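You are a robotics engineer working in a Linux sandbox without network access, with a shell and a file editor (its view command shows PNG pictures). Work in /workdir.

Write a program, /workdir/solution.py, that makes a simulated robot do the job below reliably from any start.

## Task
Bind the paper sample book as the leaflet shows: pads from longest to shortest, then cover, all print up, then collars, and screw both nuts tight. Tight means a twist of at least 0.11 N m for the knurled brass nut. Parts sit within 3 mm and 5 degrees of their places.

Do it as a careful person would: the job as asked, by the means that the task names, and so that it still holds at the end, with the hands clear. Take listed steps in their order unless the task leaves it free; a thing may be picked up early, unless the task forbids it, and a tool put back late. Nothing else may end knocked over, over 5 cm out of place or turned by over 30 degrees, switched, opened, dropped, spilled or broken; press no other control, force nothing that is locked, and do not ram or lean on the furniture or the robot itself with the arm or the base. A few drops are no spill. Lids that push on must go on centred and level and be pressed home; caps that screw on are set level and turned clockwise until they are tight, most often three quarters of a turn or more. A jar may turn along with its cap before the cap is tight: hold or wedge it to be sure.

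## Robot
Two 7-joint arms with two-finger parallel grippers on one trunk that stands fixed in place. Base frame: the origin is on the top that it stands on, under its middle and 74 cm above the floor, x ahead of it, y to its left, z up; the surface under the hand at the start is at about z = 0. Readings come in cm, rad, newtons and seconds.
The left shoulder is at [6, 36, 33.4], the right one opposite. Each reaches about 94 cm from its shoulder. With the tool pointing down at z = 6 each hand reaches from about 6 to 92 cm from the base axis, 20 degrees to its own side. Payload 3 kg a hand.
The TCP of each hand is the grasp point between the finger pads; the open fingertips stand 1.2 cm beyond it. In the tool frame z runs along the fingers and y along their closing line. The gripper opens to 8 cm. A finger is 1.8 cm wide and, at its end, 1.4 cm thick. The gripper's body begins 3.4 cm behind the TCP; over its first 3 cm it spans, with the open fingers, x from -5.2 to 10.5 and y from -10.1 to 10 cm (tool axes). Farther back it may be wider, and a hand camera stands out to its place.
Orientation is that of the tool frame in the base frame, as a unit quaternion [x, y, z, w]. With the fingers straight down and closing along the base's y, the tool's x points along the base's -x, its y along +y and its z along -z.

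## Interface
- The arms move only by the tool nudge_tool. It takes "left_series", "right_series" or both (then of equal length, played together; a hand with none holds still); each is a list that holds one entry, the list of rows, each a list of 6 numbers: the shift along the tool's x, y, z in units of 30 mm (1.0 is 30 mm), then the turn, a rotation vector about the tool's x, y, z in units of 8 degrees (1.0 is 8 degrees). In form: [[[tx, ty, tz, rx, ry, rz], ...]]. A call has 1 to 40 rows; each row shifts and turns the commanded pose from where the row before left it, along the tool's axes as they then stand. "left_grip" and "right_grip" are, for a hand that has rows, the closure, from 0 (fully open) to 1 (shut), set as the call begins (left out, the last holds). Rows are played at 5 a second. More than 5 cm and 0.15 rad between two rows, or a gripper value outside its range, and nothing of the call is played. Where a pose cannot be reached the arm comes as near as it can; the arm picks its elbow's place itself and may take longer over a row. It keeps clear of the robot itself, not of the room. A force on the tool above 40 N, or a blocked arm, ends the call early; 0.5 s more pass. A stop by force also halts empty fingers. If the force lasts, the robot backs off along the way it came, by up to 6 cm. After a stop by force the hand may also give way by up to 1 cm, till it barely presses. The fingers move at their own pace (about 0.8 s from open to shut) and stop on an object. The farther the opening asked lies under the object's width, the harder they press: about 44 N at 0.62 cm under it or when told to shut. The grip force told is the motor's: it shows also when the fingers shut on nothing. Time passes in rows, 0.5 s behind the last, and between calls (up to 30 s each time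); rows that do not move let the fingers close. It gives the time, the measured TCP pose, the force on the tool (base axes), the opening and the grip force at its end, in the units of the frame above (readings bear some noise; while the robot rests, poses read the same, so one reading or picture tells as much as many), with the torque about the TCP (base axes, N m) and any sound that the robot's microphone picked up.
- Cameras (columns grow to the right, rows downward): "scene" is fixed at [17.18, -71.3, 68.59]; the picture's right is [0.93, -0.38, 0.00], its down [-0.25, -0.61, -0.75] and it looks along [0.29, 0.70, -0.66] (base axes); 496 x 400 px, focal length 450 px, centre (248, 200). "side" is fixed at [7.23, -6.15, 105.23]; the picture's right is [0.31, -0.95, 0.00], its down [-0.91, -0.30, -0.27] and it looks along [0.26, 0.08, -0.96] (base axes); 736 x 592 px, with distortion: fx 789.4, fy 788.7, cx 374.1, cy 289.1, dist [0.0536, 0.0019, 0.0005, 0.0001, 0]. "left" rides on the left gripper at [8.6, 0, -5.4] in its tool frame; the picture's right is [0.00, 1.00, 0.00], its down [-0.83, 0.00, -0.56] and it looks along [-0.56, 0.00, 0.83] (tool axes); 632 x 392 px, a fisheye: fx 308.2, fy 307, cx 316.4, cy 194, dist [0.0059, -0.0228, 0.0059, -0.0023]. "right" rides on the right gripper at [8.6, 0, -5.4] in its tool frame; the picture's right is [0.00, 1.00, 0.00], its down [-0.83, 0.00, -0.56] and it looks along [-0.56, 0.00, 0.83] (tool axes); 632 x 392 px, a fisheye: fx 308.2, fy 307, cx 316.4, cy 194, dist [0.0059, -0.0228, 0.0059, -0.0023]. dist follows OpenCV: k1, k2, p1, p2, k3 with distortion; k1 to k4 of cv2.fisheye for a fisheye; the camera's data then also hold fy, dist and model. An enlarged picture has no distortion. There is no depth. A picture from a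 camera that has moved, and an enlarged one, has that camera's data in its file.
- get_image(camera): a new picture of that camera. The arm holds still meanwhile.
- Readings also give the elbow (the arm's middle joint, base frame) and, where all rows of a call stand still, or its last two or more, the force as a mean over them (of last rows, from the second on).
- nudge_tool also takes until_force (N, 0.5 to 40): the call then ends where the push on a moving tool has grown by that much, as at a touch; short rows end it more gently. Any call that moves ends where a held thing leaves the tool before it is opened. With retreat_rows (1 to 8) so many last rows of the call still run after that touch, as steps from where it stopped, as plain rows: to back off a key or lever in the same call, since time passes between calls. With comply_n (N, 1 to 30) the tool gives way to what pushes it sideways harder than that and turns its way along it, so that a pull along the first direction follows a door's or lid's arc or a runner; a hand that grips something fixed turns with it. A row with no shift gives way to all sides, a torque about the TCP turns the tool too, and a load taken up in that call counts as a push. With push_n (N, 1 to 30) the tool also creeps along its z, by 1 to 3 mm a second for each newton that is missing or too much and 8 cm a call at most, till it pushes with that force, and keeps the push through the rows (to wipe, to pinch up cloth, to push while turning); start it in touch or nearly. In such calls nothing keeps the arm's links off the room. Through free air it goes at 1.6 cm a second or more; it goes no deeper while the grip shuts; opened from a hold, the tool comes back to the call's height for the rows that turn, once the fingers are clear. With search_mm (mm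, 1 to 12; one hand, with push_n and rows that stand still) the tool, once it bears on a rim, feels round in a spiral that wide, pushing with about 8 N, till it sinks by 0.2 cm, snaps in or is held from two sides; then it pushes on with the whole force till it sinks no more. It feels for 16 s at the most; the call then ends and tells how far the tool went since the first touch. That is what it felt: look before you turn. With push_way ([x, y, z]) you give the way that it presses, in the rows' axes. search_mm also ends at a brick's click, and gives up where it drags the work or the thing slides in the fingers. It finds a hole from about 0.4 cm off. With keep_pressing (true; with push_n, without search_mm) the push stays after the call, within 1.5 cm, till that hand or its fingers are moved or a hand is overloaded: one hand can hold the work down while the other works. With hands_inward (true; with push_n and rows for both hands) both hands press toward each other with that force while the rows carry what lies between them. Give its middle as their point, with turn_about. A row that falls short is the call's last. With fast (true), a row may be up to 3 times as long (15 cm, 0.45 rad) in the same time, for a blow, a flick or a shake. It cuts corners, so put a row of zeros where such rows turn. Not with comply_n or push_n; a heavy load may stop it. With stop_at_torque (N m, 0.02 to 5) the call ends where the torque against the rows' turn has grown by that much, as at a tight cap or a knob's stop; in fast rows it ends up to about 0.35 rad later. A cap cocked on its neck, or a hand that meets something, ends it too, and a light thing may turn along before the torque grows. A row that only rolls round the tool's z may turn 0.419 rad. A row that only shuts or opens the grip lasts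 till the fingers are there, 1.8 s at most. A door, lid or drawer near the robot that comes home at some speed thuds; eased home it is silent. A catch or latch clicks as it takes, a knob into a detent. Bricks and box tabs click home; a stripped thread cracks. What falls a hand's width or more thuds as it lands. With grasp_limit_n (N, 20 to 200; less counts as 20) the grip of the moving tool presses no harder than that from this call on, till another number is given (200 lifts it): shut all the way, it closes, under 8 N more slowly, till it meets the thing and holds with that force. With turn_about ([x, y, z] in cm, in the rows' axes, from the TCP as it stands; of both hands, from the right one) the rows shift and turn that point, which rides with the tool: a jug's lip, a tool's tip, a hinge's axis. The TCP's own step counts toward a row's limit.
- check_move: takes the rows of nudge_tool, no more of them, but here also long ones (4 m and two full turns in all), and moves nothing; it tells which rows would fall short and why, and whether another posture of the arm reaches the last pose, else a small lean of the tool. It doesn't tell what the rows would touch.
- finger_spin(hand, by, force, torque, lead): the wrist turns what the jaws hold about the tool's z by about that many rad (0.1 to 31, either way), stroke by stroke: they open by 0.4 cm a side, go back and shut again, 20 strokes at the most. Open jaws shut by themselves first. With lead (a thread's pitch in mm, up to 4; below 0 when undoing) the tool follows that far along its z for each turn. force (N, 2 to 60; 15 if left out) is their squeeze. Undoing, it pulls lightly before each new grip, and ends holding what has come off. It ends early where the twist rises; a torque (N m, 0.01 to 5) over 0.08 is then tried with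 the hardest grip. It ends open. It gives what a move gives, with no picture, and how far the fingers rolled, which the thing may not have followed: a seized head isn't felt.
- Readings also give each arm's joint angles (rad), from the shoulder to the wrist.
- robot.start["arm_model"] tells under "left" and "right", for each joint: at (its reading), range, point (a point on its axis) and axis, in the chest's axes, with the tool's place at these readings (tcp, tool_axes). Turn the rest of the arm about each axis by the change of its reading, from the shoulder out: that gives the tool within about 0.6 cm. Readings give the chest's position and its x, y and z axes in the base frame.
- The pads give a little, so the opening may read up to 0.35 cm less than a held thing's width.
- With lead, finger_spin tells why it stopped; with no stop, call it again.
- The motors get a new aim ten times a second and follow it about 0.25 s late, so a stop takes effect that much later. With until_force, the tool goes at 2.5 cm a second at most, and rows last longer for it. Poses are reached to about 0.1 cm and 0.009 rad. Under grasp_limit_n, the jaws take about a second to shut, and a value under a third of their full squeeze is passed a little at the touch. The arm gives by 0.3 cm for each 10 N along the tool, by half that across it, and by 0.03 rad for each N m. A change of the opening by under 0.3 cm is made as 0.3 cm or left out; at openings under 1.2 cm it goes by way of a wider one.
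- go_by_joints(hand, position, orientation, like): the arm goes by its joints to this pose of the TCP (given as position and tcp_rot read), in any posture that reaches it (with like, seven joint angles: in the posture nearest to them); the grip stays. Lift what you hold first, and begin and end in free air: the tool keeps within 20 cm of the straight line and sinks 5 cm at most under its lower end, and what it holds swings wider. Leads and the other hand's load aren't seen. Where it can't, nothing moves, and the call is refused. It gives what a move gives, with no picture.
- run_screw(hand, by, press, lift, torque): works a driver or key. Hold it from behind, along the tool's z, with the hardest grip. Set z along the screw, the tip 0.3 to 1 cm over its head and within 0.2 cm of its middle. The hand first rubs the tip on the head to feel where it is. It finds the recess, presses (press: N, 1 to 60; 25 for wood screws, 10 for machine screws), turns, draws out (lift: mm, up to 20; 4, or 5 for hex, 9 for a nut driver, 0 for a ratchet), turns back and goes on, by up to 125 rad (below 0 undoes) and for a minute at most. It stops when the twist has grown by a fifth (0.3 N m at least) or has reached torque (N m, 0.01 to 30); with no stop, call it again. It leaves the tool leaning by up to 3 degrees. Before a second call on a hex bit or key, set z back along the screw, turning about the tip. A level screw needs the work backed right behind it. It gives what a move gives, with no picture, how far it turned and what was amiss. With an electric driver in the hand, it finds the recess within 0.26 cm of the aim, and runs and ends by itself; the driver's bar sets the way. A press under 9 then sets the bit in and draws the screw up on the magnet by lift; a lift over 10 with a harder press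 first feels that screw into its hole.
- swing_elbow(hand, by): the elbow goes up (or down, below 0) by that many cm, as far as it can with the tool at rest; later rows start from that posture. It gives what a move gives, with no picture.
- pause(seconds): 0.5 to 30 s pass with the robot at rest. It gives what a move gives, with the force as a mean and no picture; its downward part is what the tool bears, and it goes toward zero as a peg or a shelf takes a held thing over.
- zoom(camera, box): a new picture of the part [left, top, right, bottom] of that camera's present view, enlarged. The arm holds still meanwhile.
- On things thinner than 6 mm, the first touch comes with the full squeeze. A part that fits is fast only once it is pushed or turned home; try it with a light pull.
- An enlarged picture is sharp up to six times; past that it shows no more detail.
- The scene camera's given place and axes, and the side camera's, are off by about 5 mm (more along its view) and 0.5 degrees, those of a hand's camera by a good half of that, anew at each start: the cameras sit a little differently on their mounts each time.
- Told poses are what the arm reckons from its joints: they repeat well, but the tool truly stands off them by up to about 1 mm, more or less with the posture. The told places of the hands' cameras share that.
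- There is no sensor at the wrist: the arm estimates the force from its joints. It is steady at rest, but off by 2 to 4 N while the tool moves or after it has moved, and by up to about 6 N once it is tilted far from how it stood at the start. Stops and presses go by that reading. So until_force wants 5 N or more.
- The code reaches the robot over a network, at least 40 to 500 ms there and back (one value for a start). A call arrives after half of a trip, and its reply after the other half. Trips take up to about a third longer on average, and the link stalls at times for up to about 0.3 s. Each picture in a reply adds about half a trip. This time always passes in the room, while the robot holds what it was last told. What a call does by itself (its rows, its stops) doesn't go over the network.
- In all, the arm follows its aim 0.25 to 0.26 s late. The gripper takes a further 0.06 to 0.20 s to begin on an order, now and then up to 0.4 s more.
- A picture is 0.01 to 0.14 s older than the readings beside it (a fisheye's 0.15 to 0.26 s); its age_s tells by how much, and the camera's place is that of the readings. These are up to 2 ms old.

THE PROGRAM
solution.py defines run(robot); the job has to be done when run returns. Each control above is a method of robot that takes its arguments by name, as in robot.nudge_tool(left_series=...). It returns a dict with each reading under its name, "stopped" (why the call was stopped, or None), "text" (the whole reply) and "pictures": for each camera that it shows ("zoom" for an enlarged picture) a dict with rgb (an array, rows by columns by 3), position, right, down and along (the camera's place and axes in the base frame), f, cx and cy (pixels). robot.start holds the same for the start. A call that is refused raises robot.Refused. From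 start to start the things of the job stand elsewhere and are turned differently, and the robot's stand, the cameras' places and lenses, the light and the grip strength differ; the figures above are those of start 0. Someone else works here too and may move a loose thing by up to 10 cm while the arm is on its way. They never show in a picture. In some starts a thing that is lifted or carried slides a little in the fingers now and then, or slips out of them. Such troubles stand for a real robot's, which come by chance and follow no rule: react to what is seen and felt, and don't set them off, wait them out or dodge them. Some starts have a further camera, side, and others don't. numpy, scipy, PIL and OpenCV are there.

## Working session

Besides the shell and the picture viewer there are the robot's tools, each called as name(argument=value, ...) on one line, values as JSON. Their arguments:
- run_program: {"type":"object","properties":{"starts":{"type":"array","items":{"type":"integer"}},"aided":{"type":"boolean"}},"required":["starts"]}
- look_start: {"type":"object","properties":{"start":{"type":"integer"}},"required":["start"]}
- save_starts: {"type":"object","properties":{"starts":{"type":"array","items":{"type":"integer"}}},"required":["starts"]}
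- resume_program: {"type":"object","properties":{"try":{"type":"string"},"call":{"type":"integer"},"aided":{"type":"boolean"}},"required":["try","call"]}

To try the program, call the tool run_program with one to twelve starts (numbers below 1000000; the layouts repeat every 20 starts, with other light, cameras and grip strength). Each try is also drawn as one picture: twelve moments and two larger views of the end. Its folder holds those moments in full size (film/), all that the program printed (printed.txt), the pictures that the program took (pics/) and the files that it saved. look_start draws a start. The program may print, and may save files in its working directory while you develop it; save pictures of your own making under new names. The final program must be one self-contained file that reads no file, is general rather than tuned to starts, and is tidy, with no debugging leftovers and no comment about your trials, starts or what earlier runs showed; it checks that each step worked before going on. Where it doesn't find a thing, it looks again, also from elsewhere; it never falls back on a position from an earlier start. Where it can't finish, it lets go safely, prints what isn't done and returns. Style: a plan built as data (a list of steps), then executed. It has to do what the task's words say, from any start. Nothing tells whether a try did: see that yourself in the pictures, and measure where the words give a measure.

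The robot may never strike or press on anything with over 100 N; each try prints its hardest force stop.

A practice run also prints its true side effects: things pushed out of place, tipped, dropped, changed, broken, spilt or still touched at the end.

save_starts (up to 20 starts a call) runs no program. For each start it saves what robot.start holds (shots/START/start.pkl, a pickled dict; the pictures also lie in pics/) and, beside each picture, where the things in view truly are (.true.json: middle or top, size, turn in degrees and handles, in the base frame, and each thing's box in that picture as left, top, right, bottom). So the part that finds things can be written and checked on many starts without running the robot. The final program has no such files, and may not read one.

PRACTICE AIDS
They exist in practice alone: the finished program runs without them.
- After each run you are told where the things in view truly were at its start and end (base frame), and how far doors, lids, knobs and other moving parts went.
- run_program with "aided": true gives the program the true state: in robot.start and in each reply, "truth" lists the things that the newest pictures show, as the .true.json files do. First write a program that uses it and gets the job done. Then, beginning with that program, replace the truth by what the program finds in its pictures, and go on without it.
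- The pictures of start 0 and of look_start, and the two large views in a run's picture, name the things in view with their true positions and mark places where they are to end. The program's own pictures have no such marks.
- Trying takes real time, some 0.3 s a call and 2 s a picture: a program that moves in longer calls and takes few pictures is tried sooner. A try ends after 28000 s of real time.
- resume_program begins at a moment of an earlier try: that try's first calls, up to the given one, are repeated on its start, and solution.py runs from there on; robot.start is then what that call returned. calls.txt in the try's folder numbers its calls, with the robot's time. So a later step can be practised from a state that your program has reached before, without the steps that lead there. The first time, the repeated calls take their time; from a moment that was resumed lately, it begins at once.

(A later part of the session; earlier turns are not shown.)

```bash
cd /workdir; wc -l src/*.py; cat src/g_job.py
```

```text
   101 src/a_geometry.py
   102 src/b_shapes.py
   135 src/c_things.py
   310 src/d_vision.py
   230 src/e_hands.py
   445 src/f_bench.py
   673 src/g_job.py
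   135 src/z_debug.py
  2131 total
# ---------------------------------------------------------------------------------- handling

Grasp = namedtuple("Grasp", "cost hold width opening")
Grasp.__doc__ = "A way to take a thing: its pose in the tool, its width there, and the fingers' opening on the way in."

GRIP_FORCE = 32
STEEP = 40
FAR_RIGHT = -20
HANDOVER = Pose((40, 0, 26), turn(Z, 90) @ turn(Y, 90))
PITCHES = (0, 10, 20, 30, 40, 50, -10, -25)
FINGER_ROOM = ((0.45, 0.0), (0.2, 0.5), (0.05, 1.5))  # room to spare, and what it adds to a grasp's cost


def sheet_grasps(thing, offsets, facings):
    """Across the sheet at these offsets from its middle, the camera toward its holes (180) or away (0)."""
    depths = ((1.8 * thing.half[2], 0), (thing.half[2], 0.3), (0.1, 0.7), (-0.8 * thing.half[2], 1.3))
    best_view = np.clip(4 * (thing.mouth[0] - 4), 0, 18)
    for offset, facing, pitch, (depth, shallowness), opening in itertools.product(
            offsets, facings, PITCHES, depths, (7.0, 6.3)):
        R = pointing_down(facing, pitch)
        ahead = turn(Z, facing) @ -X
        p = offset * X - 0.9 * np.sin(np.radians(pitch)) * ahead + (finger_drop(pitch) - depth - thing.half[2]) * Z
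        cost = abs(offset - 0.4) / 3 + abs(pitch - best_view) / 40
        cost += shallowness * (1 + abs(pitch) / 80) + (7 - opening) / 2
        yield Grasp(cost, Pose(p, R).inverse, SHEET_WIDTH, opening)


def upright_grasps(part):
    """From straight above, so that the grooves in the fingers centre the collar or nut."""
    heights = (0.18, 0.35) if part.shape is COLLAR else (0.4, 0.65, 0.95)
    for yaw, height, play in itertools.product(range(-190, 41, 10), heights, (1.0, 0.55)):
        tool = Pose(part.pose.p + (FINGER_REACH + height - part.half[2]) * Z, pointing_down(yaw))
        cost = abs(yaw) / 200 + 2 * (height - heights[0]) + (1 - play)
        yield Grasp(cost, tool.inverse @ level(part.pose.p, 0), 2 * part.half[0], 2 * part.half[0] + play)


def shifting_grasps(part):
    """All ways to pinch a collar or nut. Best are those from which the hand, by pitching, can stand it up."""
    for yaw, pitch in itertools.product(heading(part.pose.R[:, 2]) + np.arange(0, 360, 15), PITCHES):
        R = pointing_down(yaw, pitch).T @ part.pose.R
        sides = [part.shape.contacts(side * R[1]) @ R.T for side in (1, -1)]
        width, askew = np.ptp(np.vstack(sides)[:, 1]), 45 - abs(angle_between(R[:, 2], Y) % 90 - 45)
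        cost = part.unrest(pointing_down(0, righting_pitch(part, R)) @ R) / 12 + askew / 15 + abs(pitch) / 100
        for x, z in itertools.product(np.linspace(-0.75, 0.75, 7), np.linspace(0.45, 1.45, 5)):
            inside = min(np.minimum(FINGER_HALF_WIDTH - np.abs(points[:, 0] + x), FINGER_REACH - points[:, 2] - z).max()
                         for points in sides)
            for play in (1.0, 0.55) if inside > 0.28 else ():
                off_centre = x ** 2 + (z - 0.4) ** 2
                yield Grasp(cost + 2 * off_centre + (1 - play), Pose((x, 0, z), R), width, width + play)


def righting_pitch(part, R):
    """The pitch at which to set down a collar or nut that has these axes in the tool."""
    return min(range(-25, 51, 5), key=lambda pitch: part.unrest(pointing_down(0, pitch) @ R) + abs(pitch) / 10)


class Handler(Bench):
    """Picking things up and putting them down."""

    def touches_down(self, thing, grasp, tool):
        """Whether the open fingers all but stand on the surface that a sheet lies on."""
        return not thing.is_round and not self.has_room(tool.shifted(-0.2 * Z), grasp.opening, thing, padding=0)

    def fits(self, thing, grasp, tool, padding):
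        """Whether the hand has room for a grasp, and closes on nothing but the thing even if it comes a little low."""
        if not self.has_room(tool, grasp.opening, thing, padding):
            return False
        slack = 0.0 if thing.is_round or self.touches_down(thing, grasp, tool) else 0.1
        return self.has_room(tool.shifted(-slack * Z), grasp.width - 0.3, thing, padding=0)

    def choose_grasp(self, hand, thing, grasps, destinations):
        """The best grasp with room for the hand, from which it can also get to one of the destinations."""
        def reachable(tool):
            key = tuple(np.round(np.r_[tool.p[:2] / 1.5, rotvec(tool.R) * 8]))
            if key not in known:
                known[key] = self.can_reach(hand, tool)
            return known[key]

        known, options = {}, []
        for grasp in grasps:
            tool = thing.pose @ grasp.hold.inverse
            cost = grasp.cost + hand.strain(tool) + sum(sameness(tool, tried) for tried in thing.tried_grasps)
            options += [(cost + tightness, grasp, tool, padding) for padding, tightness in FINGER_ROOM]
        for _, grasp, tool, padding in sorted(options, key=lambda option: option[0]):
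            if self.fits(thing, grasp, tool, padding) and reachable(tool):
                if any(reachable(goal) for goal in itertools.islice(destinations(thing, grasp.hold), 4)):
                    return grasp
        return None

    def pick_up(self, hand, thing, grasps, destinations):
        """Take the thing by the best of the grasps; False if none of them will do."""
        for _ in range(4):
            grasp = self.choose_grasp(hand, thing, grasps, destinations)
            if grasp is None:
                break
            if not hand.calibrated:
                self.calibrate(hand)
            self.travel(hand, (thing.pose @ grasp.hold.inverse).shifted(APPROACH * Z), opening=grasp.opening)
            self.last_look(hand, thing)
            tool = thing.pose @ grasp.hold.inverse
            thing.tried_grasps.append(tool)
            if self.fits(thing, grasp, tool.shifted(0.04 * Z), padding=0) and hand.reaches(tool):
                self.take(hand, thing, grasp, tool)
                self.lift(hand)
                return True
        return False

    def take(self, hand, thing, grasp, tool):
        """Go down and close. For a sheet that lies flat on something, the fingers first feel for that surface."""
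        further = 0.4 * self.touches_down(thing, grasp, tool)
        hand.settle(tool.shifted(1.6 * Z), tolerance=0.1)
        meant = hand.aim.shifted(-1.6 * Z)
        short = hand.feel(meant.shifted(-further * Z))
        if short > 0.35 + further:
            raise Setback(f"the fingers landed on something beside the {thing.name}")
        if short or further:
            hand.move(hand.aim.shifted((0.04 if further else 0.12) * Z) if short else meant)
        self.grip(hand, thing, grasp)

    @staticmethod
    def grip(hand, thing, grasp):
        hand.close(GRIP_FORCE)
        if not -0.45 < hand.opening - grasp.width < 0.2:
            hand.open(grasp.opening)
            raise Setback(f"the fingers did not close on the {thing.name}")
        hand.load, hand.hold = thing, grasp.hold

    def lift(self, hand):
        """Raise the load clear of the posts. A sheet that may hang on them is levelled first, or it would jam."""
        thing, rise = hand.load, APPROACH
        mouth = thing.pose @ thing.mouth
        if self.at_posts(thing, thing.pose):
            rise = max(TIP_HEIGHT + 1 - mouth[2], 1.5)
            if not thing.is_round and mouth[2] > thing.pose.p[2] and thing.pose.tilt < STEEP:
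                hand.move(hand.aim.turned(aligning(thing.pose.R[:, 2], Z), mouth), step=0.3)
        hand.move(hand.aim.shifted(rise * Z), step=0.8)

    def last_look(self, hand, thing):
        """Just above the thing, make sure that it is still there and take its exact place."""
        if thing.is_round:
            view = hand.look(thing.pose.p + box_corners((1.5, 1.5, 1)))
            match = identify([view], thing.shape, [thing.pose], (0.5, 0.5) + (FIXED,) * 4, play=0.8, good=0.65)
        else:
            view = hand.look()
            match = self.refine(thing, [view], [thing.pose], play=1.2)
            self.refit_boards([view], thing.pose.p)
        if match.score < 0.45:
            raise Setback(f"the {thing.name} is no longer where it was")
        thing.pose = match.pose

    def check_load(self, hand):
        """Measure how the load sits in the fingers; it may have slid or pivoted. Gives the picture."""
        thing, tool = hand.load, hand.pose
        held = tool @ hand.hold
        if thing.is_round:
            view = hand.look(held.p + box_corners((1, 1, 1)))
        else:
            front = thing.grid[(hand.hold @ thing.grid)[:, 0] > -1.5]
            view = hand.look(held @ front)
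        pivot = tool @ (0, 0, 0.8)
        poses = [held.turned(turn(tool.R[:, 1], angle), pivot).shifted(-sag * Z)
                 for sag in (0, 0.4, 0.8) for angle in (0, -4, 4, -9, 9, -15, 15, -24, 24)]
        freedom = (0.4, 0.1, 0.4, FIXED, 6, FIXED) if thing.is_round else (0.5, 0.1, 0.4, 1, 6, 1)
        match = identify([view], thing.shape, poses, freedom, play=1.2, good=0.65, axes=tool.R)
        if match.score < 0.4:
            raise Setback(f"the {thing.name} sits askew in the fingers")
        hand.hold = tool.inverse @ match.pose
        return view

    def resting_places(self, thing, hold):
        """Tool poses at which a thing, held like this, can be left lying tidily; the nearest first."""
        return self.open_spots(thing, hold) if thing.is_round else self.vacant_slots(thing, hold)

    def open_spots(self, part, hold):
        """On the emptied pad boards, a tipped part lying lengthwise so that the hand can pitch freely over it."""
        pitch = righting_pitch(part, hold.R)
        turns = [pointing_down(yaw, pitch) for yaw in sorted(range(-180, 180, 15), key=abs)]
        turns = [R for R in turns if part.unrest(R @ hold.R) < TOPPLING_LEAN or abs((R @ hold.R)[1, 2]) < 0.14]
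        solid = np.vstack([HAND_BODY, *finger_parts(3.2), hold @ part.shape.rings[:, :3]])
        spots = [board.pose @ (x, y, BOARD_TOP / 2) for board in self.pad_boards for x in (-3, 3) for y in (-7.3, 7.3)]
        for spot in sorted(spots, key=lambda spot: np.linalg.norm(spot - part.pose.p)):
            if all(self.has_room(Pose(spot + 2 * Z, pointing_down(0, extreme)), 3.0, part) for extreme in (-25, 50)):
                for R in turns[:2]:
                    tool = Pose(spot - R @ hold.p, R).at_height(spot[2] + 0.12 - (solid @ R[2]).min())
                    if self.has_room(tool, 3.2, part):
                        yield tool

    def vacant_slots(self, thing, hold):
        """On the rails of the pad boards or, failing that, on the stack behind the posts."""
        blocks = self.blocks(thing)
        slots = [level(board.pose @ (x, 0, 0), board.pose.yaw + swing).at_height(thing.height)
                 for board in self.pad_boards for x in MIDDLE_SLOTS for swing in (90, -90)
                 if abs(wrap(board.pose.yaw + swing - self.book.yaw)) < 90]
        slots.sort(key=lambda slot: np.linalg.norm(slot.p - thing.pose.p))
        slots = [slot @ Pose(along * X) for along in (0, 1.2, -1.2) for slot in slots]
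        for slot in (*slots, self.book @ thing.seat.shifted(-2.2 * X)):
            vacant = surface_heights(blocks, slot @ (1.05 * thing.grid)).max() < slot.p[2]
            if vacant and self.has_room((slot @ hold.inverse).shifted(0.2 * Z), 7.0, thing, padding=0.1):
                yield slot @ hold.inverse

    def put_down(self, hand):
        """Leave the load at a tidy place or, failing that, on whatever is under it."""
        thing = hand.load
        places = itertools.islice(self.resting_places(thing, hand.hold), 16)
        tool = next((tool for tool in places if self.can_reach(hand, tool)), None)
        if tool:
            self.travel(hand, tool.shifted(APPROACH * Z))
            hand.move(tool.shifted(1.2 * Z), step=0.8)
        hand.feel(tool.shifted(0.05 * Z) if tool else hand.aim.at_height(FINGER_REACH))
        left_at = hand.pose @ hand.hold
        thing.pose = Pose(left_at.p) if thing.is_round else left_at
        hand.open(hand.opening + 1.4)
        hand.move(hand.aim.shifted(APPROACH * Z), step=0.8)

    def carry_aside(self, hand, thing, grasps):
        if not self.pick_up(hand, thing, grasps, self.resting_places):
            return False
        self.check_load(hand)
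        self.put_down(hand)
        return True

    def ways_out(self, thing, grasps):
        """Shifts for a thing that is hemmed in; first those that leave it unpropped, with room for most grasps."""
        def merit(shift):
            way = thing.pose @ thing.grid + 0.12 * Z + np.linspace(0, 1, 9)[:, None, None] * shift
            clearance = np.minimum(distances(blocks, way, padding=-0.25).min(axis=1), 0)
            there, propped = thing.pose.shifted(shift), 0.0
            if not thing.is_round:
                there = level(there.p, there.yaw).at_height(self.ground_under(thing, there) + thing.half[2])
                propped = np.ptp(surface_heights(blocks, there @ (0.95 * thing.grid)))
            room = sum(self.fits(thing, grasp, there @ grasp.hold.inverse, 0.3) for grasp in sample)
            gain = np.sqrt(room) + (-0.05 if room else 0.02) * np.linalg.norm(shift)
            return gain - propped + 20 * (clearance.min() - clearance[0])

        blocks, sample = self.blocks(thing), grasps[::len(grasps) // 100 | 1]
        if thing.is_round:
            shifts = itertools.product((2, 3.5, 5, 7), range(0, 360, 30))
        else:
            shifts = itertools.product((1, 2, 3, 4.5, 6, 8, 10, 13), thing.pose.yaw + np.arange(0, 360, 90))
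        return sorted((distance * turn(Z, angle) @ X for distance, angle in shifts), key=merit, reverse=True)

    def pushing_poses(self, thing, shift):
        """Where the shut fingers can stand behind a thing, as low as they can follow it through the shift."""
        way, points = unit(shift), thing.pose @ thing.grid
        points = points[np.abs((points - thing.pose.p) @ np.cross(way, Z)) < 0.7]
        rear = points[points @ way < (points @ way).min() + 0.3]
        for pitch, (swing, gap) in itertools.product((0, 25, -15), ((0, 1.6), (180, 1.6), (90, 2.2), (-90, 2.2))):
            behind = Pose(rear.mean(axis=0) - gap * way, pointing_down(heading(way) + swing, pitch))
            for dip in np.arange(1.6, 0.15, -0.07):
                start = behind.at_height(rear[:, 2].max() - dip + finger_drop(pitch))
                stroke = [start.shifted(t * (shift + 0.7 * way)) for t in np.linspace(0, 1, 8)]
                if all(self.has_room(tool, 0.3, thing, padding=0.1) for tool in stroke):
                    if self.has_room(start.shifted(APPROACH * Z), 0.3):
                        yield start, stroke[-1]
                    break

    def push_clear(self, hand, thing, grasps):
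        """Slide a thing to where there is more room; False if this hand cannot get behind it."""
        for shift in self.ways_out(thing, grasps):
< truncated lines 270-372 >
...ens_at(tool, 2 * thing.half[1])
            view.cover(tool @ hold @ thing.corners)
            if view.sees(tips).all():
                yield tool

    def seat_places(self, thing, hold):
        """The release pose, if the thing can be threaded when it is held like this."""
        tool = self.release_pose(thing, hold)
        room = thing.is_round or self.has_room(tool, 7.2, thing)
        return [tool] if room and any(self.sighting_poses(thing, hold)) else []

    def load_height(self):
        """How far the mouth of the left hand's load is over the tips."""
        return (self.book.inverse @ self.left.pose @ self.left.hold @ self.left.load.mouth)[2]

    def sight_posts(self):
        """Hold the load beside the posts and measure both."""
        hand, thing = self.left, self.left.load
        poses = self.sighting_poses(thing, hand.hold)
        tool = next((tool for tool in poses if hand.reaches(self.in_aisle(tool, tool.p[2]), tool)), None)
        if tool is None:
            raise Setback(f"the {thing.name} hides the posts")
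        self.travel(hand, tool)
        view = self.check_load(hand)
        if not thing.is_round and holes_shown(view, thing, hand.pose @ hand.hold) < 0.45:
            raise Setback(f"the holes of the {thing.name} are not at this end")
        self.locate_posts(hand)

    def enter(self, depth):
        """Bring the load down over the posts' tips by this much."""
        hand, thing = self.left, self.left.load
        for miss in ((0, 0), (0, 0), (0.12, 0), (-0.12, 0), (0, 0.12), (0, -0.12)):
            self.sight_posts()
            above = self.over_seat(thing, hand.hold, 0.4).shifted(self.book.R[:, :2] @ miss)
            hand.move(above.at_height(hand.aim.p[2]), step=1.5)
            hand.settle(above, hand.hold @ thing.mouth)
            hand.feel(hand.aim.shifted(-(0.4 + depth) * Z), step=0.08)
            self.check_load(hand)
            if self.load_height() < -0.6 * depth:
                return
            hand.move(hand.aim.shifted((1 + depth) * Z), step=0.4)
        raise Setback(f"the {thing.name} will not go onto the posts")

    def pass_shoulder(self):
        """A hole's rim catches where the thread meets the shank, so ease the load past it with a slight sway."""
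        hand, thing = self.left, self.left.load
        for _ in range(4):
            drop = self.load_height() + THREAD_LENGTH + 0.3
            rows = np.arange(1, 33)
            hand.play([hand.aim.shifted(0.13 * np.sin(row * np.pi / 4) * self.book.R[:, 0] - drop * row / 32 * Z)
                       for row in rows])
            self.check_load(hand)
            if self.load_height() < -THREAD_LENGTH - 0.15:
                return
            hand.settle(self.over_seat(thing, hand.hold, -ENTRY_DEPTH), hand.hold @ thing.mouth)
        raise Setback(f"the {thing.name} sticks on the posts")

    def slide_on(self):
        """Thread the sheet or collar that the left hand holds, let go of it at its seat and see that it lies there."""
        hand, thing = self.left, self.left.load
        self.enter(ENTRY_DEPTH)
        self.pass_shoulder()
        release = hand.aim.at_height(self.release_pose(thing, hand.hold).p[2])
        if hand.feel(release, step=0.25, force=8) > 0.6:
            raise Setback(f"the {thing.name} does not slide down the posts")
        self.let_go_and_check()

    def let_go_and_check(self):
        hand, thing = self.left, self.left.load
        hand.open(2 * thing.half[1] + (0.8 if thing.is_round else 1.6))
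        thing.pose = self.book @ thing.seat
        raised = hand.aim.shifted(APPROACH * Z)
        hand.move(raised, raised, step=0.8)
        if thing.is_round:
            view = hand.look(thing.pose.p + box_corners((1.5, 1.5, 1)))
            match = identify([view], thing.shape, [thing.pose], (0.1, 0.1, 0.5, 1, 1, FIXED), play=0.8, good=0.6)
        else:
            match = self.refine(thing, [hand.look()], [thing.pose], play=0.8)
        thing.pose = match.pose
        if match.score < 0.4 or not self.confirm_seated(thing):
            raise Setback(f"the {thing.name} did not settle in its place")

    def confirm_seated(self, thing):
        off = self.book.inverse @ thing.pose @ thing.mouth - thing.seat @ thing.mouth
        level_enough = (thing.lean(thing.pose.R) < 12 if thing.is_round else
                        thing.pose.tilt < 4.5 and abs(wrap(thing.pose.yaw - self.book.yaw)) < 5)
        thing.bound = bool(np.hypot(*off[:2]) < 0.5 and abs(off[2]) < 0.25 and level_enough)
        self.set_book(self.book)
        return thing.bound

    def add_sheet(self, index):
        thing = self.sheets[index]
        all_along = np.linspace(1 - thing.half[0], thing.half[0] - 1, 2 * int(thing.half[0]) - 1)
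        for _ in range(6):
            self.survey()
            self.find_sheet(thing)
            if not thing.face_down and self.confirm_seated(thing):
                return
            grasps = list(sheet_grasps(thing, (0, 0.7, -0.7, 1.4, -1.4), [180]))
            if not self.pick_up(self.left, thing, grasps, self.seat_places):
                self.rearrange(thing, list(sheet_grasps(thing, all_along, [180, 0])))
            elif thing.face_down:
                self.turn_over()
            else:
                self.slide_on()
                return
        raise Setback(f"the {thing.name} cannot be taken the right way round")

    def fetch(self, part):
        """Get a collar or nut upright into the left hand. False if it turns out to be in its place already."""
        for _ in range(4):
            self.survey()
            self.find_small_part(part)
            if self.confirm_seated(part):
                return False
            if part.lean(part.pose.R) < 8:
                part.pose = Pose(part.pose.p)
                if self.pick_up(self.left, part, list(upright_grasps(part)), self.seat_places):
                    return True
            if all([self.confirm_place(other) for other in self.neighbours(part)]):
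                self.rearrange(part, list(shifting_grasps(part)))
        raise Setback(f"the {part.name} cannot be stood upright")

    def add_collar(self, index):
        if self.fetch(self.collars[index]):
            self.slide_on()

    def add_nut(self, index):
        if self.fetch(self.nuts[index]):
            self.enter(NUT_SLIP_ON + 0.05)
            self.let_go_and_check()

    def astride_book(self):
        """The right hand's pose with a finger on either side of the book's far end, well away from the nuts."""
        height = self.book.p[2] - TIP_HEIGHT + MAT_TOP + 0.25 + finger_drop(-25)
        return Pose(self.book @ (-17.6 * X), pointing_down(self.book.yaw, -25)).at_height(height)

    def way_to_book(self):
        """Where the right hand's way down to the book begins, and its way back ends."""
        return self.in_aisle(self.astride_book(), 22).shifted(-4 * Y)

    def book_is_steadied(self):
        return self.book is not None and np.linalg.norm(self.right.aim.p - self.astride_book().p) < 1.5

    def steady_book(self):
        """Set the right hand astride the book, so that it cannot turn along with a nut."""
        hand = self.right
        if self.book_is_steadied():
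            return
        self.survey()
        self.stand_over(self.left, self.book.p, (2, 0, 4), self.book.yaw - 90)
        hand.go_by_joints(self.way_to_book(), ELBOW_IN)
        self.travel(hand, self.astride_book().shifted(5 * Z), opening=FULL_OPENING)
        self.locate_posts(self.left)
        hand.settle(self.astride_book().shifted(2.5 * Z), tolerance=0.15)
        if hand.feel(hand.aim.shifted(-2.5 * Z)) > 0.3:
            raise Setback("the right hand landed on the book")

    def clear_hands(self):
        if self.book_is_steadied():
            self.right.open(FULL_OPENING)
            self.right.move(self.right.aim.shifted(5 * Z), step=0.8)
            self.travel(self.right, self.way_to_book())
        super().clear_hands()

    def around_nut(self, index, yaw):
        """The left hand's pose for turning a nut; within the stroke its fingers miss the other one."""
        middle = self.book @ self.collars[index].seat.p + (COLLAR.half[2] + NUT.half[2]) * Z
        return Pose(middle + 0.85 * Z, pointing_down(self.book.yaw - 90 + yaw))

    def hover_over_nut(self, index, yaw):
        self.travel(self.left, self.around_nut(index, yaw).shifted(APPROACH * Z), opening=NUT_CLEAR)

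    def gap_under_nut(self, index):
        """Look at a nut from two sides; gives how far it is off its collar, below 0 once it squeezes the pads."""
        hand, nut, views = self.left, self.nuts[index], []
        for yaw in (-STROKE, STROKE):
            self.hover_over_nut(index, yaw)
            self.locate_posts(hand)
            views.append(hand.look(nut.pose.p + box_corners((1.5, 1.5, 1))))
        match = identify(views, NUT, [nut.pose], (0.3, 0.3, 0.4, 2, 2, FIXED), play=0.8, good=0.7)
        if match.score < 0.5:
            raise Setback("the nut is not to be seen on its post")
        nut.seat = nut.seat.at_height(match.pose.p[2] - self.book.p[2])
        return (nut.seat @ nut.mouth - self.collars[index].seat.p)[2] - COLLAR.half[2]

    def reach_for_nut(self, index):
        hand = self.left
        self.hover_over_nut(index, STROKE)
        self.locate_posts(hand)
        tool = self.around_nut(index, STROKE)
        hand.settle(tool.shifted(2.2 * Z))
        if hand.feel(hand.aim.shifted(-2.2 * Z), step=0.25) > 0.3:
            raise Setback("the fingers landed on a nut")

    def leave_nut(self):
        self.left.move(self.left.aim.at_height(TIP_HEIGHT + APPROACH + 0.7), step=1.2)

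    def run_nut_down(self, index):
        """Spin a nut down onto its collar, with a grip so light that it slips once the nut is snug."""
        hand, nut = self.left, self.nuts[index]
        advance = THREAD_PITCH * 2 * STROKE / 360
        self.steady_book()
        for _ in range(4):
            gap = self.gap_under_nut(index)
            if gap < 0.06:
                return
            self.reach_for_nut(index)
            for _ in range(round((gap + STACK_GIVE) / advance)):
                hand.roll(2 * STROKE, NUT_LIGHT_GRIP)
                hand.roll(-2 * STROKE, NUT_CLEAR)
                nut.seat = nut.seat.shifted(-advance * Z)
            self.leave_nut()
        raise Setback("the nut does not go down")

    def knurl_angle(self, index):
        """How the ridges stand on the nut between the fingers."""
        nut = self.nuts[index]
        view = self.left.look(nut.pose.p + box_corners((1.2, 1.2, 1)))
        match = identify([view], NUT, [nut.pose], (0.3, 0.3, 0.1, FIXED, FIXED, FIXED), play=0.6, good=0.6)
        if match.score < 0.45:
            raise Setback("the nut is not to be seen between the fingers")
        return ridge_angle(view, match.pose.p)

    def pressed_stroke(self, degrees):
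        """Turn the nut with the fingertips pressing on the cover, which takes load and friction off it; then go back.

        Gives the twist that the nut stood at the end, off the cover: the torque that goes as the fingers open.
        """
        hand = self.left
        pressing = [(depth, 0) for depth in np.linspace(0, PRESS_DEPTH, 4)]
        turning = [(PRESS_DEPTH, angle) for angle in np.linspace(0, degrees, 6)]
        hand.screw([*pressing, *turning, turning[-1], (-0.1, degrees)], SHUT, NUT_GRIP_FORCE)
        twisting = hand.read("moment")[2]
        hand.open(NUT_CLEAR)
        twist = twisting - hand.read("moment")[2]
        hand.screw([(0, -degrees / 2), (0, -degrees), (0.1, -degrees)], NUT_CLEAR)
        return twist

    def clamp_book_and_reach(self, index):
        """Hold the book with the right hand, and stand the left fingertips on the cover, either side of a nut."""
        hand, cover = self.left, self.sheets[-1]
        self.steady_book()
        self.hover_over_nut(index, STROKE)
        self.right.close(20)
        if abs(self.right.opening - SHEET_WIDTH) > 0.4:
            raise Setback("the right hand has no hold of the book")
        self.reach_for_nut(index)
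        touching = hand.aim.at_height(cover.pose.p[2] + cover.half[2] + FINGER_REACH)
        if not 0 < hand.feel(touching.shifted(-0.6 * Z)) < 0.9:
            raise Setback("the fingertips did not land on the cover")

    def tighten_nut(self, index):
        """Turn a nut until its ridges have stood still through two strokes or more, and under the twist asked for."""
        self.clamp_book_and_reach(index)
        angle, twists = self.knurl_angle(index), []
        for degrees in SHORT_STROKES * 12:
            twists.append(self.pressed_stroke(degrees))
            before, angle = angle, self.knurl_angle(index)
            if abs(wrap(RIDGES * (angle - before))) / RIDGES > 1.5:
                twists.clear()
            if len(twists) >= 2 and max(twists) >= TIGHT + TWIST_MARGIN:
                print(f"The {POST_NAMES[index]} nut turns no further under a twist of {max(twists):.2f} N m.")
                self.leave_nut()
                self.right.open(FULL_OPENING)
                return
        raise Setback("the nut does not come tight")

    def withdraw(self):
        self.clear_hands()
        self.park(self.right)
        self.park(self.left)

    def carry_out(self, step):
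        for attempt in range(ATTEMPTS):
            try:
                if attempt:
                    self.clear_hands()
                step.action(self, *step.arguments)
                return True
            except (Setback, ValueError, cv2.error) as setback:
                print(f"{step.title}: {setback}")
        return False


# -------------------------------------------------------------------------------------- plan

Step = namedtuple("Step", "title action arguments")

ATTEMPTS = 8
SHEET_NAMES = [name for name, _, _ in PADS] + ["cover"]
POST_NAMES = ["first", "second"]
PLAN = [
    Step("find the parts", Binder.get_bearings, ()),
    *[Step(f"put on the {name}", Binder.add_sheet, (i,)) for i, name in enumerate(SHEET_NAMES)],
    *[Step(f"put on the {name} collar", Binder.add_collar, (i,)) for i, name in enumerate(POST_NAMES)],
    *[Step(f"put on the {name} nut", Binder.add_nut, (i,)) for i, name in enumerate(POST_NAMES)],
    *[Step(f"run the {name} nut down", Binder.run_nut_down, (i,)) for i, name in enumerate(POST_NAMES)],
    *[Step(f"tighten the {name} nut", Binder.tighten_nut, (i,)) for i, name in enumerate(POST_NAMES)],
    *[Step(f"retighten the {name} nut", Binder.tighten_nut, (i,)) for i, name in enumerate(POST_NAMES)],
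    Step("take the hands away", Binder.withdraw, ()),
]


def run(robot):
    binder = Binder(robot)
    for index, step in enumerate(PLAN):
        if not binder.carry_out(step):
            undone = PLAN[index:-1] if binder.carry_out(PLAN[-1]) else PLAN[index:]
            print("Not done:", "; ".join(step.title for step in undone))
            return
    print("The book is bound and both nuts are tight.")
```

```bash
cd /workdir; cat src/e_hands.py
```

```text
# ------------------------------------------------------------------------------------- hands

FINGER_REACH = 1.28
FINGER_HALF_WIDTH = 0.9
FULL_OPENING = 8.0


class Setback(Exception):
    """Something did not go as meant; the step begins again with a fresh look."""


def lofted(first, second, spacing):
    """Points on the faces of the solid between two sections, each given as (z, x from, x to, y from, y to)."""
    counts = (np.maximum(np.abs(np.diff(first[1:])), np.abs(np.diff(second[1:])))[::2] / spacing).astype(int) + 2
    levels = np.linspace(first, second, int(abs(second[0] - first[0]) / (2 * spacing)) + 2)
    return np.array([(x, y, z) for k, (z, x0, x1, y0, y1) in enumerate(levels)
                     for i, x in enumerate(np.linspace(x0, x1, counts[0]))
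                     for j, y in enumerate(np.linspace(y0, y1, counts[1]))
                     if k == 0 or i in (0, counts[0] - 1) or j in (0, counts[1] - 1)])


FINGER_PAD = lofted((FINGER_REACH, -0.9, 0.9, 0, 1.4), (-0.7, -0.9, 0.9, 0, 1.5), 0.4)
FINGER_LINK = lofted((-0.7, -0.9, 0.9, 0.3, 1.5), (-3.4, -1, 1, 1.5, 3.1), 0.8)
HAND_BODY = np.vstack([lofted((-2.7, -2.7, 2.7, -10.4, 10.4), (-8, -2.7, 2.7, -10.4, 10.4), 1.1),
                       lofted((-4.2, -5.6, -2, -2, 2), (-8.7, -5.6, -2, -2, 2), 1.2),
                       lofted((-4.8, 9.2, 10.4, -2.4, 2.4), (-6.1, 6.8, 11, -2.4, 2.4), 1.0),
                       lofted((-9, -5, 5, -5, 5), (-24, -6, 6, -6, 6), 3.5)])


def finger_parts(opening):
    return [(part + opening / 2 * Y) * [1, side, 1] for part in (FINGER_PAD, FINGER_LINK) for side in (1, -1)]


def finger_drop(pitch):
    """How far the fingers' lowest corner lies under the TCP."""
    return FINGER_REACH * np.cos(np.radians(pitch)) + FINGER_HALF_WIDTH * abs(np.sin(np.radians(pitch)))


def sameness(a, b):
    """1 for two tool poses that are alike; falls off as they have the fingers and the wrist in other places."""
    marks = np.array([(0, 2, 1), (0, -2, 1), (0, 0, -2)])
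    return max(np.exp(-np.square(a @ marks - b @ (marks * (1, side, 1))).sum(axis=1).max() / 2) for side in (1, -1))


class Link:
    """The robot, with its latest readings."""

    def __init__(self, robot):
        self.robot, self.reading = robot, robot.start

    def call(self, control, **arguments):
        try:
            reply = getattr(self.robot, control)(**arguments)
        except self.robot.Refused as refusal:
            raise Setback(f"{control} was refused: {refusal}") from refusal
        if "left_position" in reply:
            self.reading = reply
        return reply


class Hand:
    """One arm with its gripper and camera. `aim` follows the commanded pose, `hold` is the load's pose in the tool."""

    def __init__(self, link, side, shoulder, middle_yaw):
        self.link, self.side, self.shoulder, self.middle_yaw = link, side, np.array(shoulder), middle_yaw
        self.aim = self.pose
        self.lens = link.reading["pictures"][side]
        axes = np.column_stack([self.lens["right"], self.lens["down"], self.lens["along"]])
        self.mount = self.pose.inverse @ Pose(self.lens["position"], Rotation.from_matrix(axes).as_matrix())
        self.calibrated = False
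        self.load = self.hold = self.posture = None

    def read(self, name):
        return self.link.reading[f"{self.side}_{name}"]

    @property
    def pose(self):
        return Pose(self.read("position"), Rotation.from_quat(self.read("tcp_rot")).as_matrix())

    @property
    def opening(self):
        return self.read("opening")

    def yaw_of(self, pose):
        """The tool's yaw, counted the way round that the wrist can go."""
        return wrap(heading(pose.R[:, 1]) - 90, self.middle_yaw)

    def strain(self, pose):
        """Grows as the wrist comes so near the shoulder that the arm can hardly fold enough."""
        return max(0, 31 - np.linalg.norm((pose @ (-20 * Z))[:2] - self.shoulder)) / 3

    def path(self, waypoints, step, swing=7.0):
        poses = []
        for a, b in zip([self.aim, *waypoints], waypoints):
            spin = self.yaw_of(b) - self.yaw_of(a)
            lean = rotvec(turn(Z, -spin) @ b.R @ a.R.T)
            n = int(max(np.linalg.norm(b.p - a.p) / step, np.hypot(spin, np.degrees(np.linalg.norm(lean))) / swing)) + 1
            poses += [Pose(a.p + t * (b.p - a.p), turn(Z, t * spin) @ Rotation.from_rotvec(t * lean).as_matrix() @ a.R)
                      for t in np.arange(1, n + 1) / n]
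        return poses

    def rows(self, poses):
        """Rows through the poses, and where they end; the rounding of each row is made up for in the next."""
        rows, at = [], self.aim
        for pose in poses:
            step = at.inverse @ pose
            shift, spin = np.round(step.p, 2), np.round(rotvec(step.R), 3)
            rows.append([float(v) for v in (*shift / 3, *np.degrees(spin) / 8)])
            at = at @ Pose(shift, Rotation.from_rotvec(spin).as_matrix())
        return rows, at

    def reaches(self, *waypoints):
        rows, _ = self.rows(self.path(waypoints, 60, 50))
        return "fall short" not in self.link.call("check_move", **{f"{self.side}_series": [rows]})["text"]

    def play(self, poses, opening=None, **options):
        """Go through the poses. False if the tool, feeling its way as the options ask, did not get to their end."""
        if opening is not None:
            options[f"{self.side}_grip"] = float(1 - opening / FULL_OPENING)
        for first in range(0, len(poses), 40):
            rows, end = self.rows(poses[first:first + 40])
            stopped = self.link.call("nudge_tool", **{f"{self.side}_series": [rows]}, **options)["stopped"]
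            astray = np.linalg.norm(self.pose.p - end.p) > 0.8 or np.linalg.norm(rotvec(self.pose.R @ end.R.T)) > 0.06
            self.aim = self.pose if stopped or astray else end
            if self.load and (self.opening < 0.35 or "left the tool" in (stopped or "")):
                self.lose_load()
            if (stopped or astray) and "until_force" in options:
                return False
            if stopped or astray:
                raise Setback(f"the {self.side} hand did not get through: {stopped or 'it fell short'}")
        return True

    def lose_load(self):
        thing, self.load = self.load, None
        thing.pose = self.pose @ self.hold
        raise Setback(f"the {thing.name} slipped out of the fingers")

    def move(self, *waypoints, step=3.0, **options):
        return self.play(self.path(waypoints, step), **options)

    def feel(self, goal, step=0.12, force=6.5):
        """Go slowly toward the goal until something is in the way; gives how far short of it the tool is."""
        for _ in range(3):
            start = self.aim
            if self.move(goal, step=step, until_force=force):
                return 0.0
            if np.linalg.norm(self.aim.p - start.p) < 0.15:
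                break
        return float(np.linalg.norm(self.aim.p - goal.p))

    def settle(self, goal, point=(0, 0, 0), tolerance=0.05):
        """Go to the goal and trim the aim until this point of the tool is where it should be."""
        self.move(goal, goal, step=1.5)
        for gain in (0.7, 0.5, 0.4, 0.3, 0.3, 0.3):
            error = goal @ point - self.pose @ point
            if np.hypot(*error[:2]) < tolerance and abs(error[2]) < 0.12:
                break
            trimmed = self.aim.shifted(gain * error)
            self.move(trimmed, trimmed)

    def screw(self, way, opening, force=200):
        """Set the fingers, then go through (depth, angle) pairs along and about the tool's axis."""
        self.play([self.aim @ Pose(depth * Z, turn(Z, angle)) for depth, angle in way], opening, grasp_limit_n=force)

    def roll(self, degrees, opening):
        """Set the fingers, then turn about the tool's axis; clockwise from above if it points down."""
        self.screw([(0, angle) for angle in np.linspace(0, degrees, int(abs(degrees) / 21) + 2)], opening)

    def swing(self, axis, degrees, about):
        self.play([self.aim.turned(turn(axis, angle), about) for angle in np.linspace(0, degrees, 15)])

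    def open(self, opening):
        self.load = None
        self.move(self.aim, opening=opening)

    def close(self, force):
        self.move(self.aim, opening=0.0, grasp_limit_n=force)

    def rise(self, *heights):
        """Go up to the first of these heights that the arm can reach; aslant, if the robot's body is in the way."""
        poses = [self.aim.at_height(z) for z in heights if z > self.aim.p[2]]
        for pose in itertools.islice(filter(self.reaches, poses), 1):
            try:
                self.move(pose, step=0.8)
            except Setback:
                self.move(self.aim.shifted(0.6 * X + Z), pose.shifted(2 * X), step=0.8)

    def go_by_joints(self, goal, posture):
        self.link.call("go_by_joints", hand=self.side, position=goal.p.tolist(), like=list(posture),
                       orientation=Rotation.from_matrix(goal.R).as_quat().tolist())
        self.aim = self.pose

    def keep_posture(self, goal):
        """Go to the goal by the joints, if the arm has drifted from the posture that it had at the first call."""
        joints = np.array(self.read("joint angles"))
        if self.posture is None:
            self.posture = joints
        if np.abs(joints - self.posture).max() > 0.2 or np.linalg.norm(goal.p - self.aim.p) > 2:
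            self.go_by_joints(goal, self.posture.tolist())

    def view_of(self, picture, pose, opening):
        focal = np.array([picture["f"], picture.get("fy", picture["f"])])
        centre = np.array([picture["cx"], picture["cy"]]) - 0.5
        view = View(picture["rgb"], pose @ self.mount, focal, centre, picture.get("dist"))
        for part in finger_parts(opening):
            view.cover(pose @ part)
        return view

    def lens_at(self, pose, opening):
        """The camera's geometry with the tool at this pose, for planning."""
        return self.view_of(self.lens, pose, opening)

    def look(self, points=None):
        """The camera's whole picture, or an enlarged one of the part that holds the points."""
        if points is None:
            picture = self.link.call("get_image", camera=self.side)["pictures"][self.side]
        else:
            picture = self.link.call("zoom", camera=self.side, box=self.box_around(points))["pictures"]["zoom"]
        view = self.view_of(picture, self.pose, self.opening)
        view.free[view.rgb.max(axis=2) < 5] = 0
        return view

    def box_around(self, points):
        pixels = self.lens_at(self.pose, self.opening).project(points)
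        size = np.array(self.lens["rgb"].shape[1::-1])
        middle = np.clip((pixels.min(axis=0) + pixels.max(axis=0)) / 2, 12, size - 12)
        half = np.minimum(np.maximum(np.ptp(pixels, axis=0) / 2 + 8, 45), np.minimum(middle, size - middle))
        return [int(v) for v in (*middle - half, *middle + half)]
```

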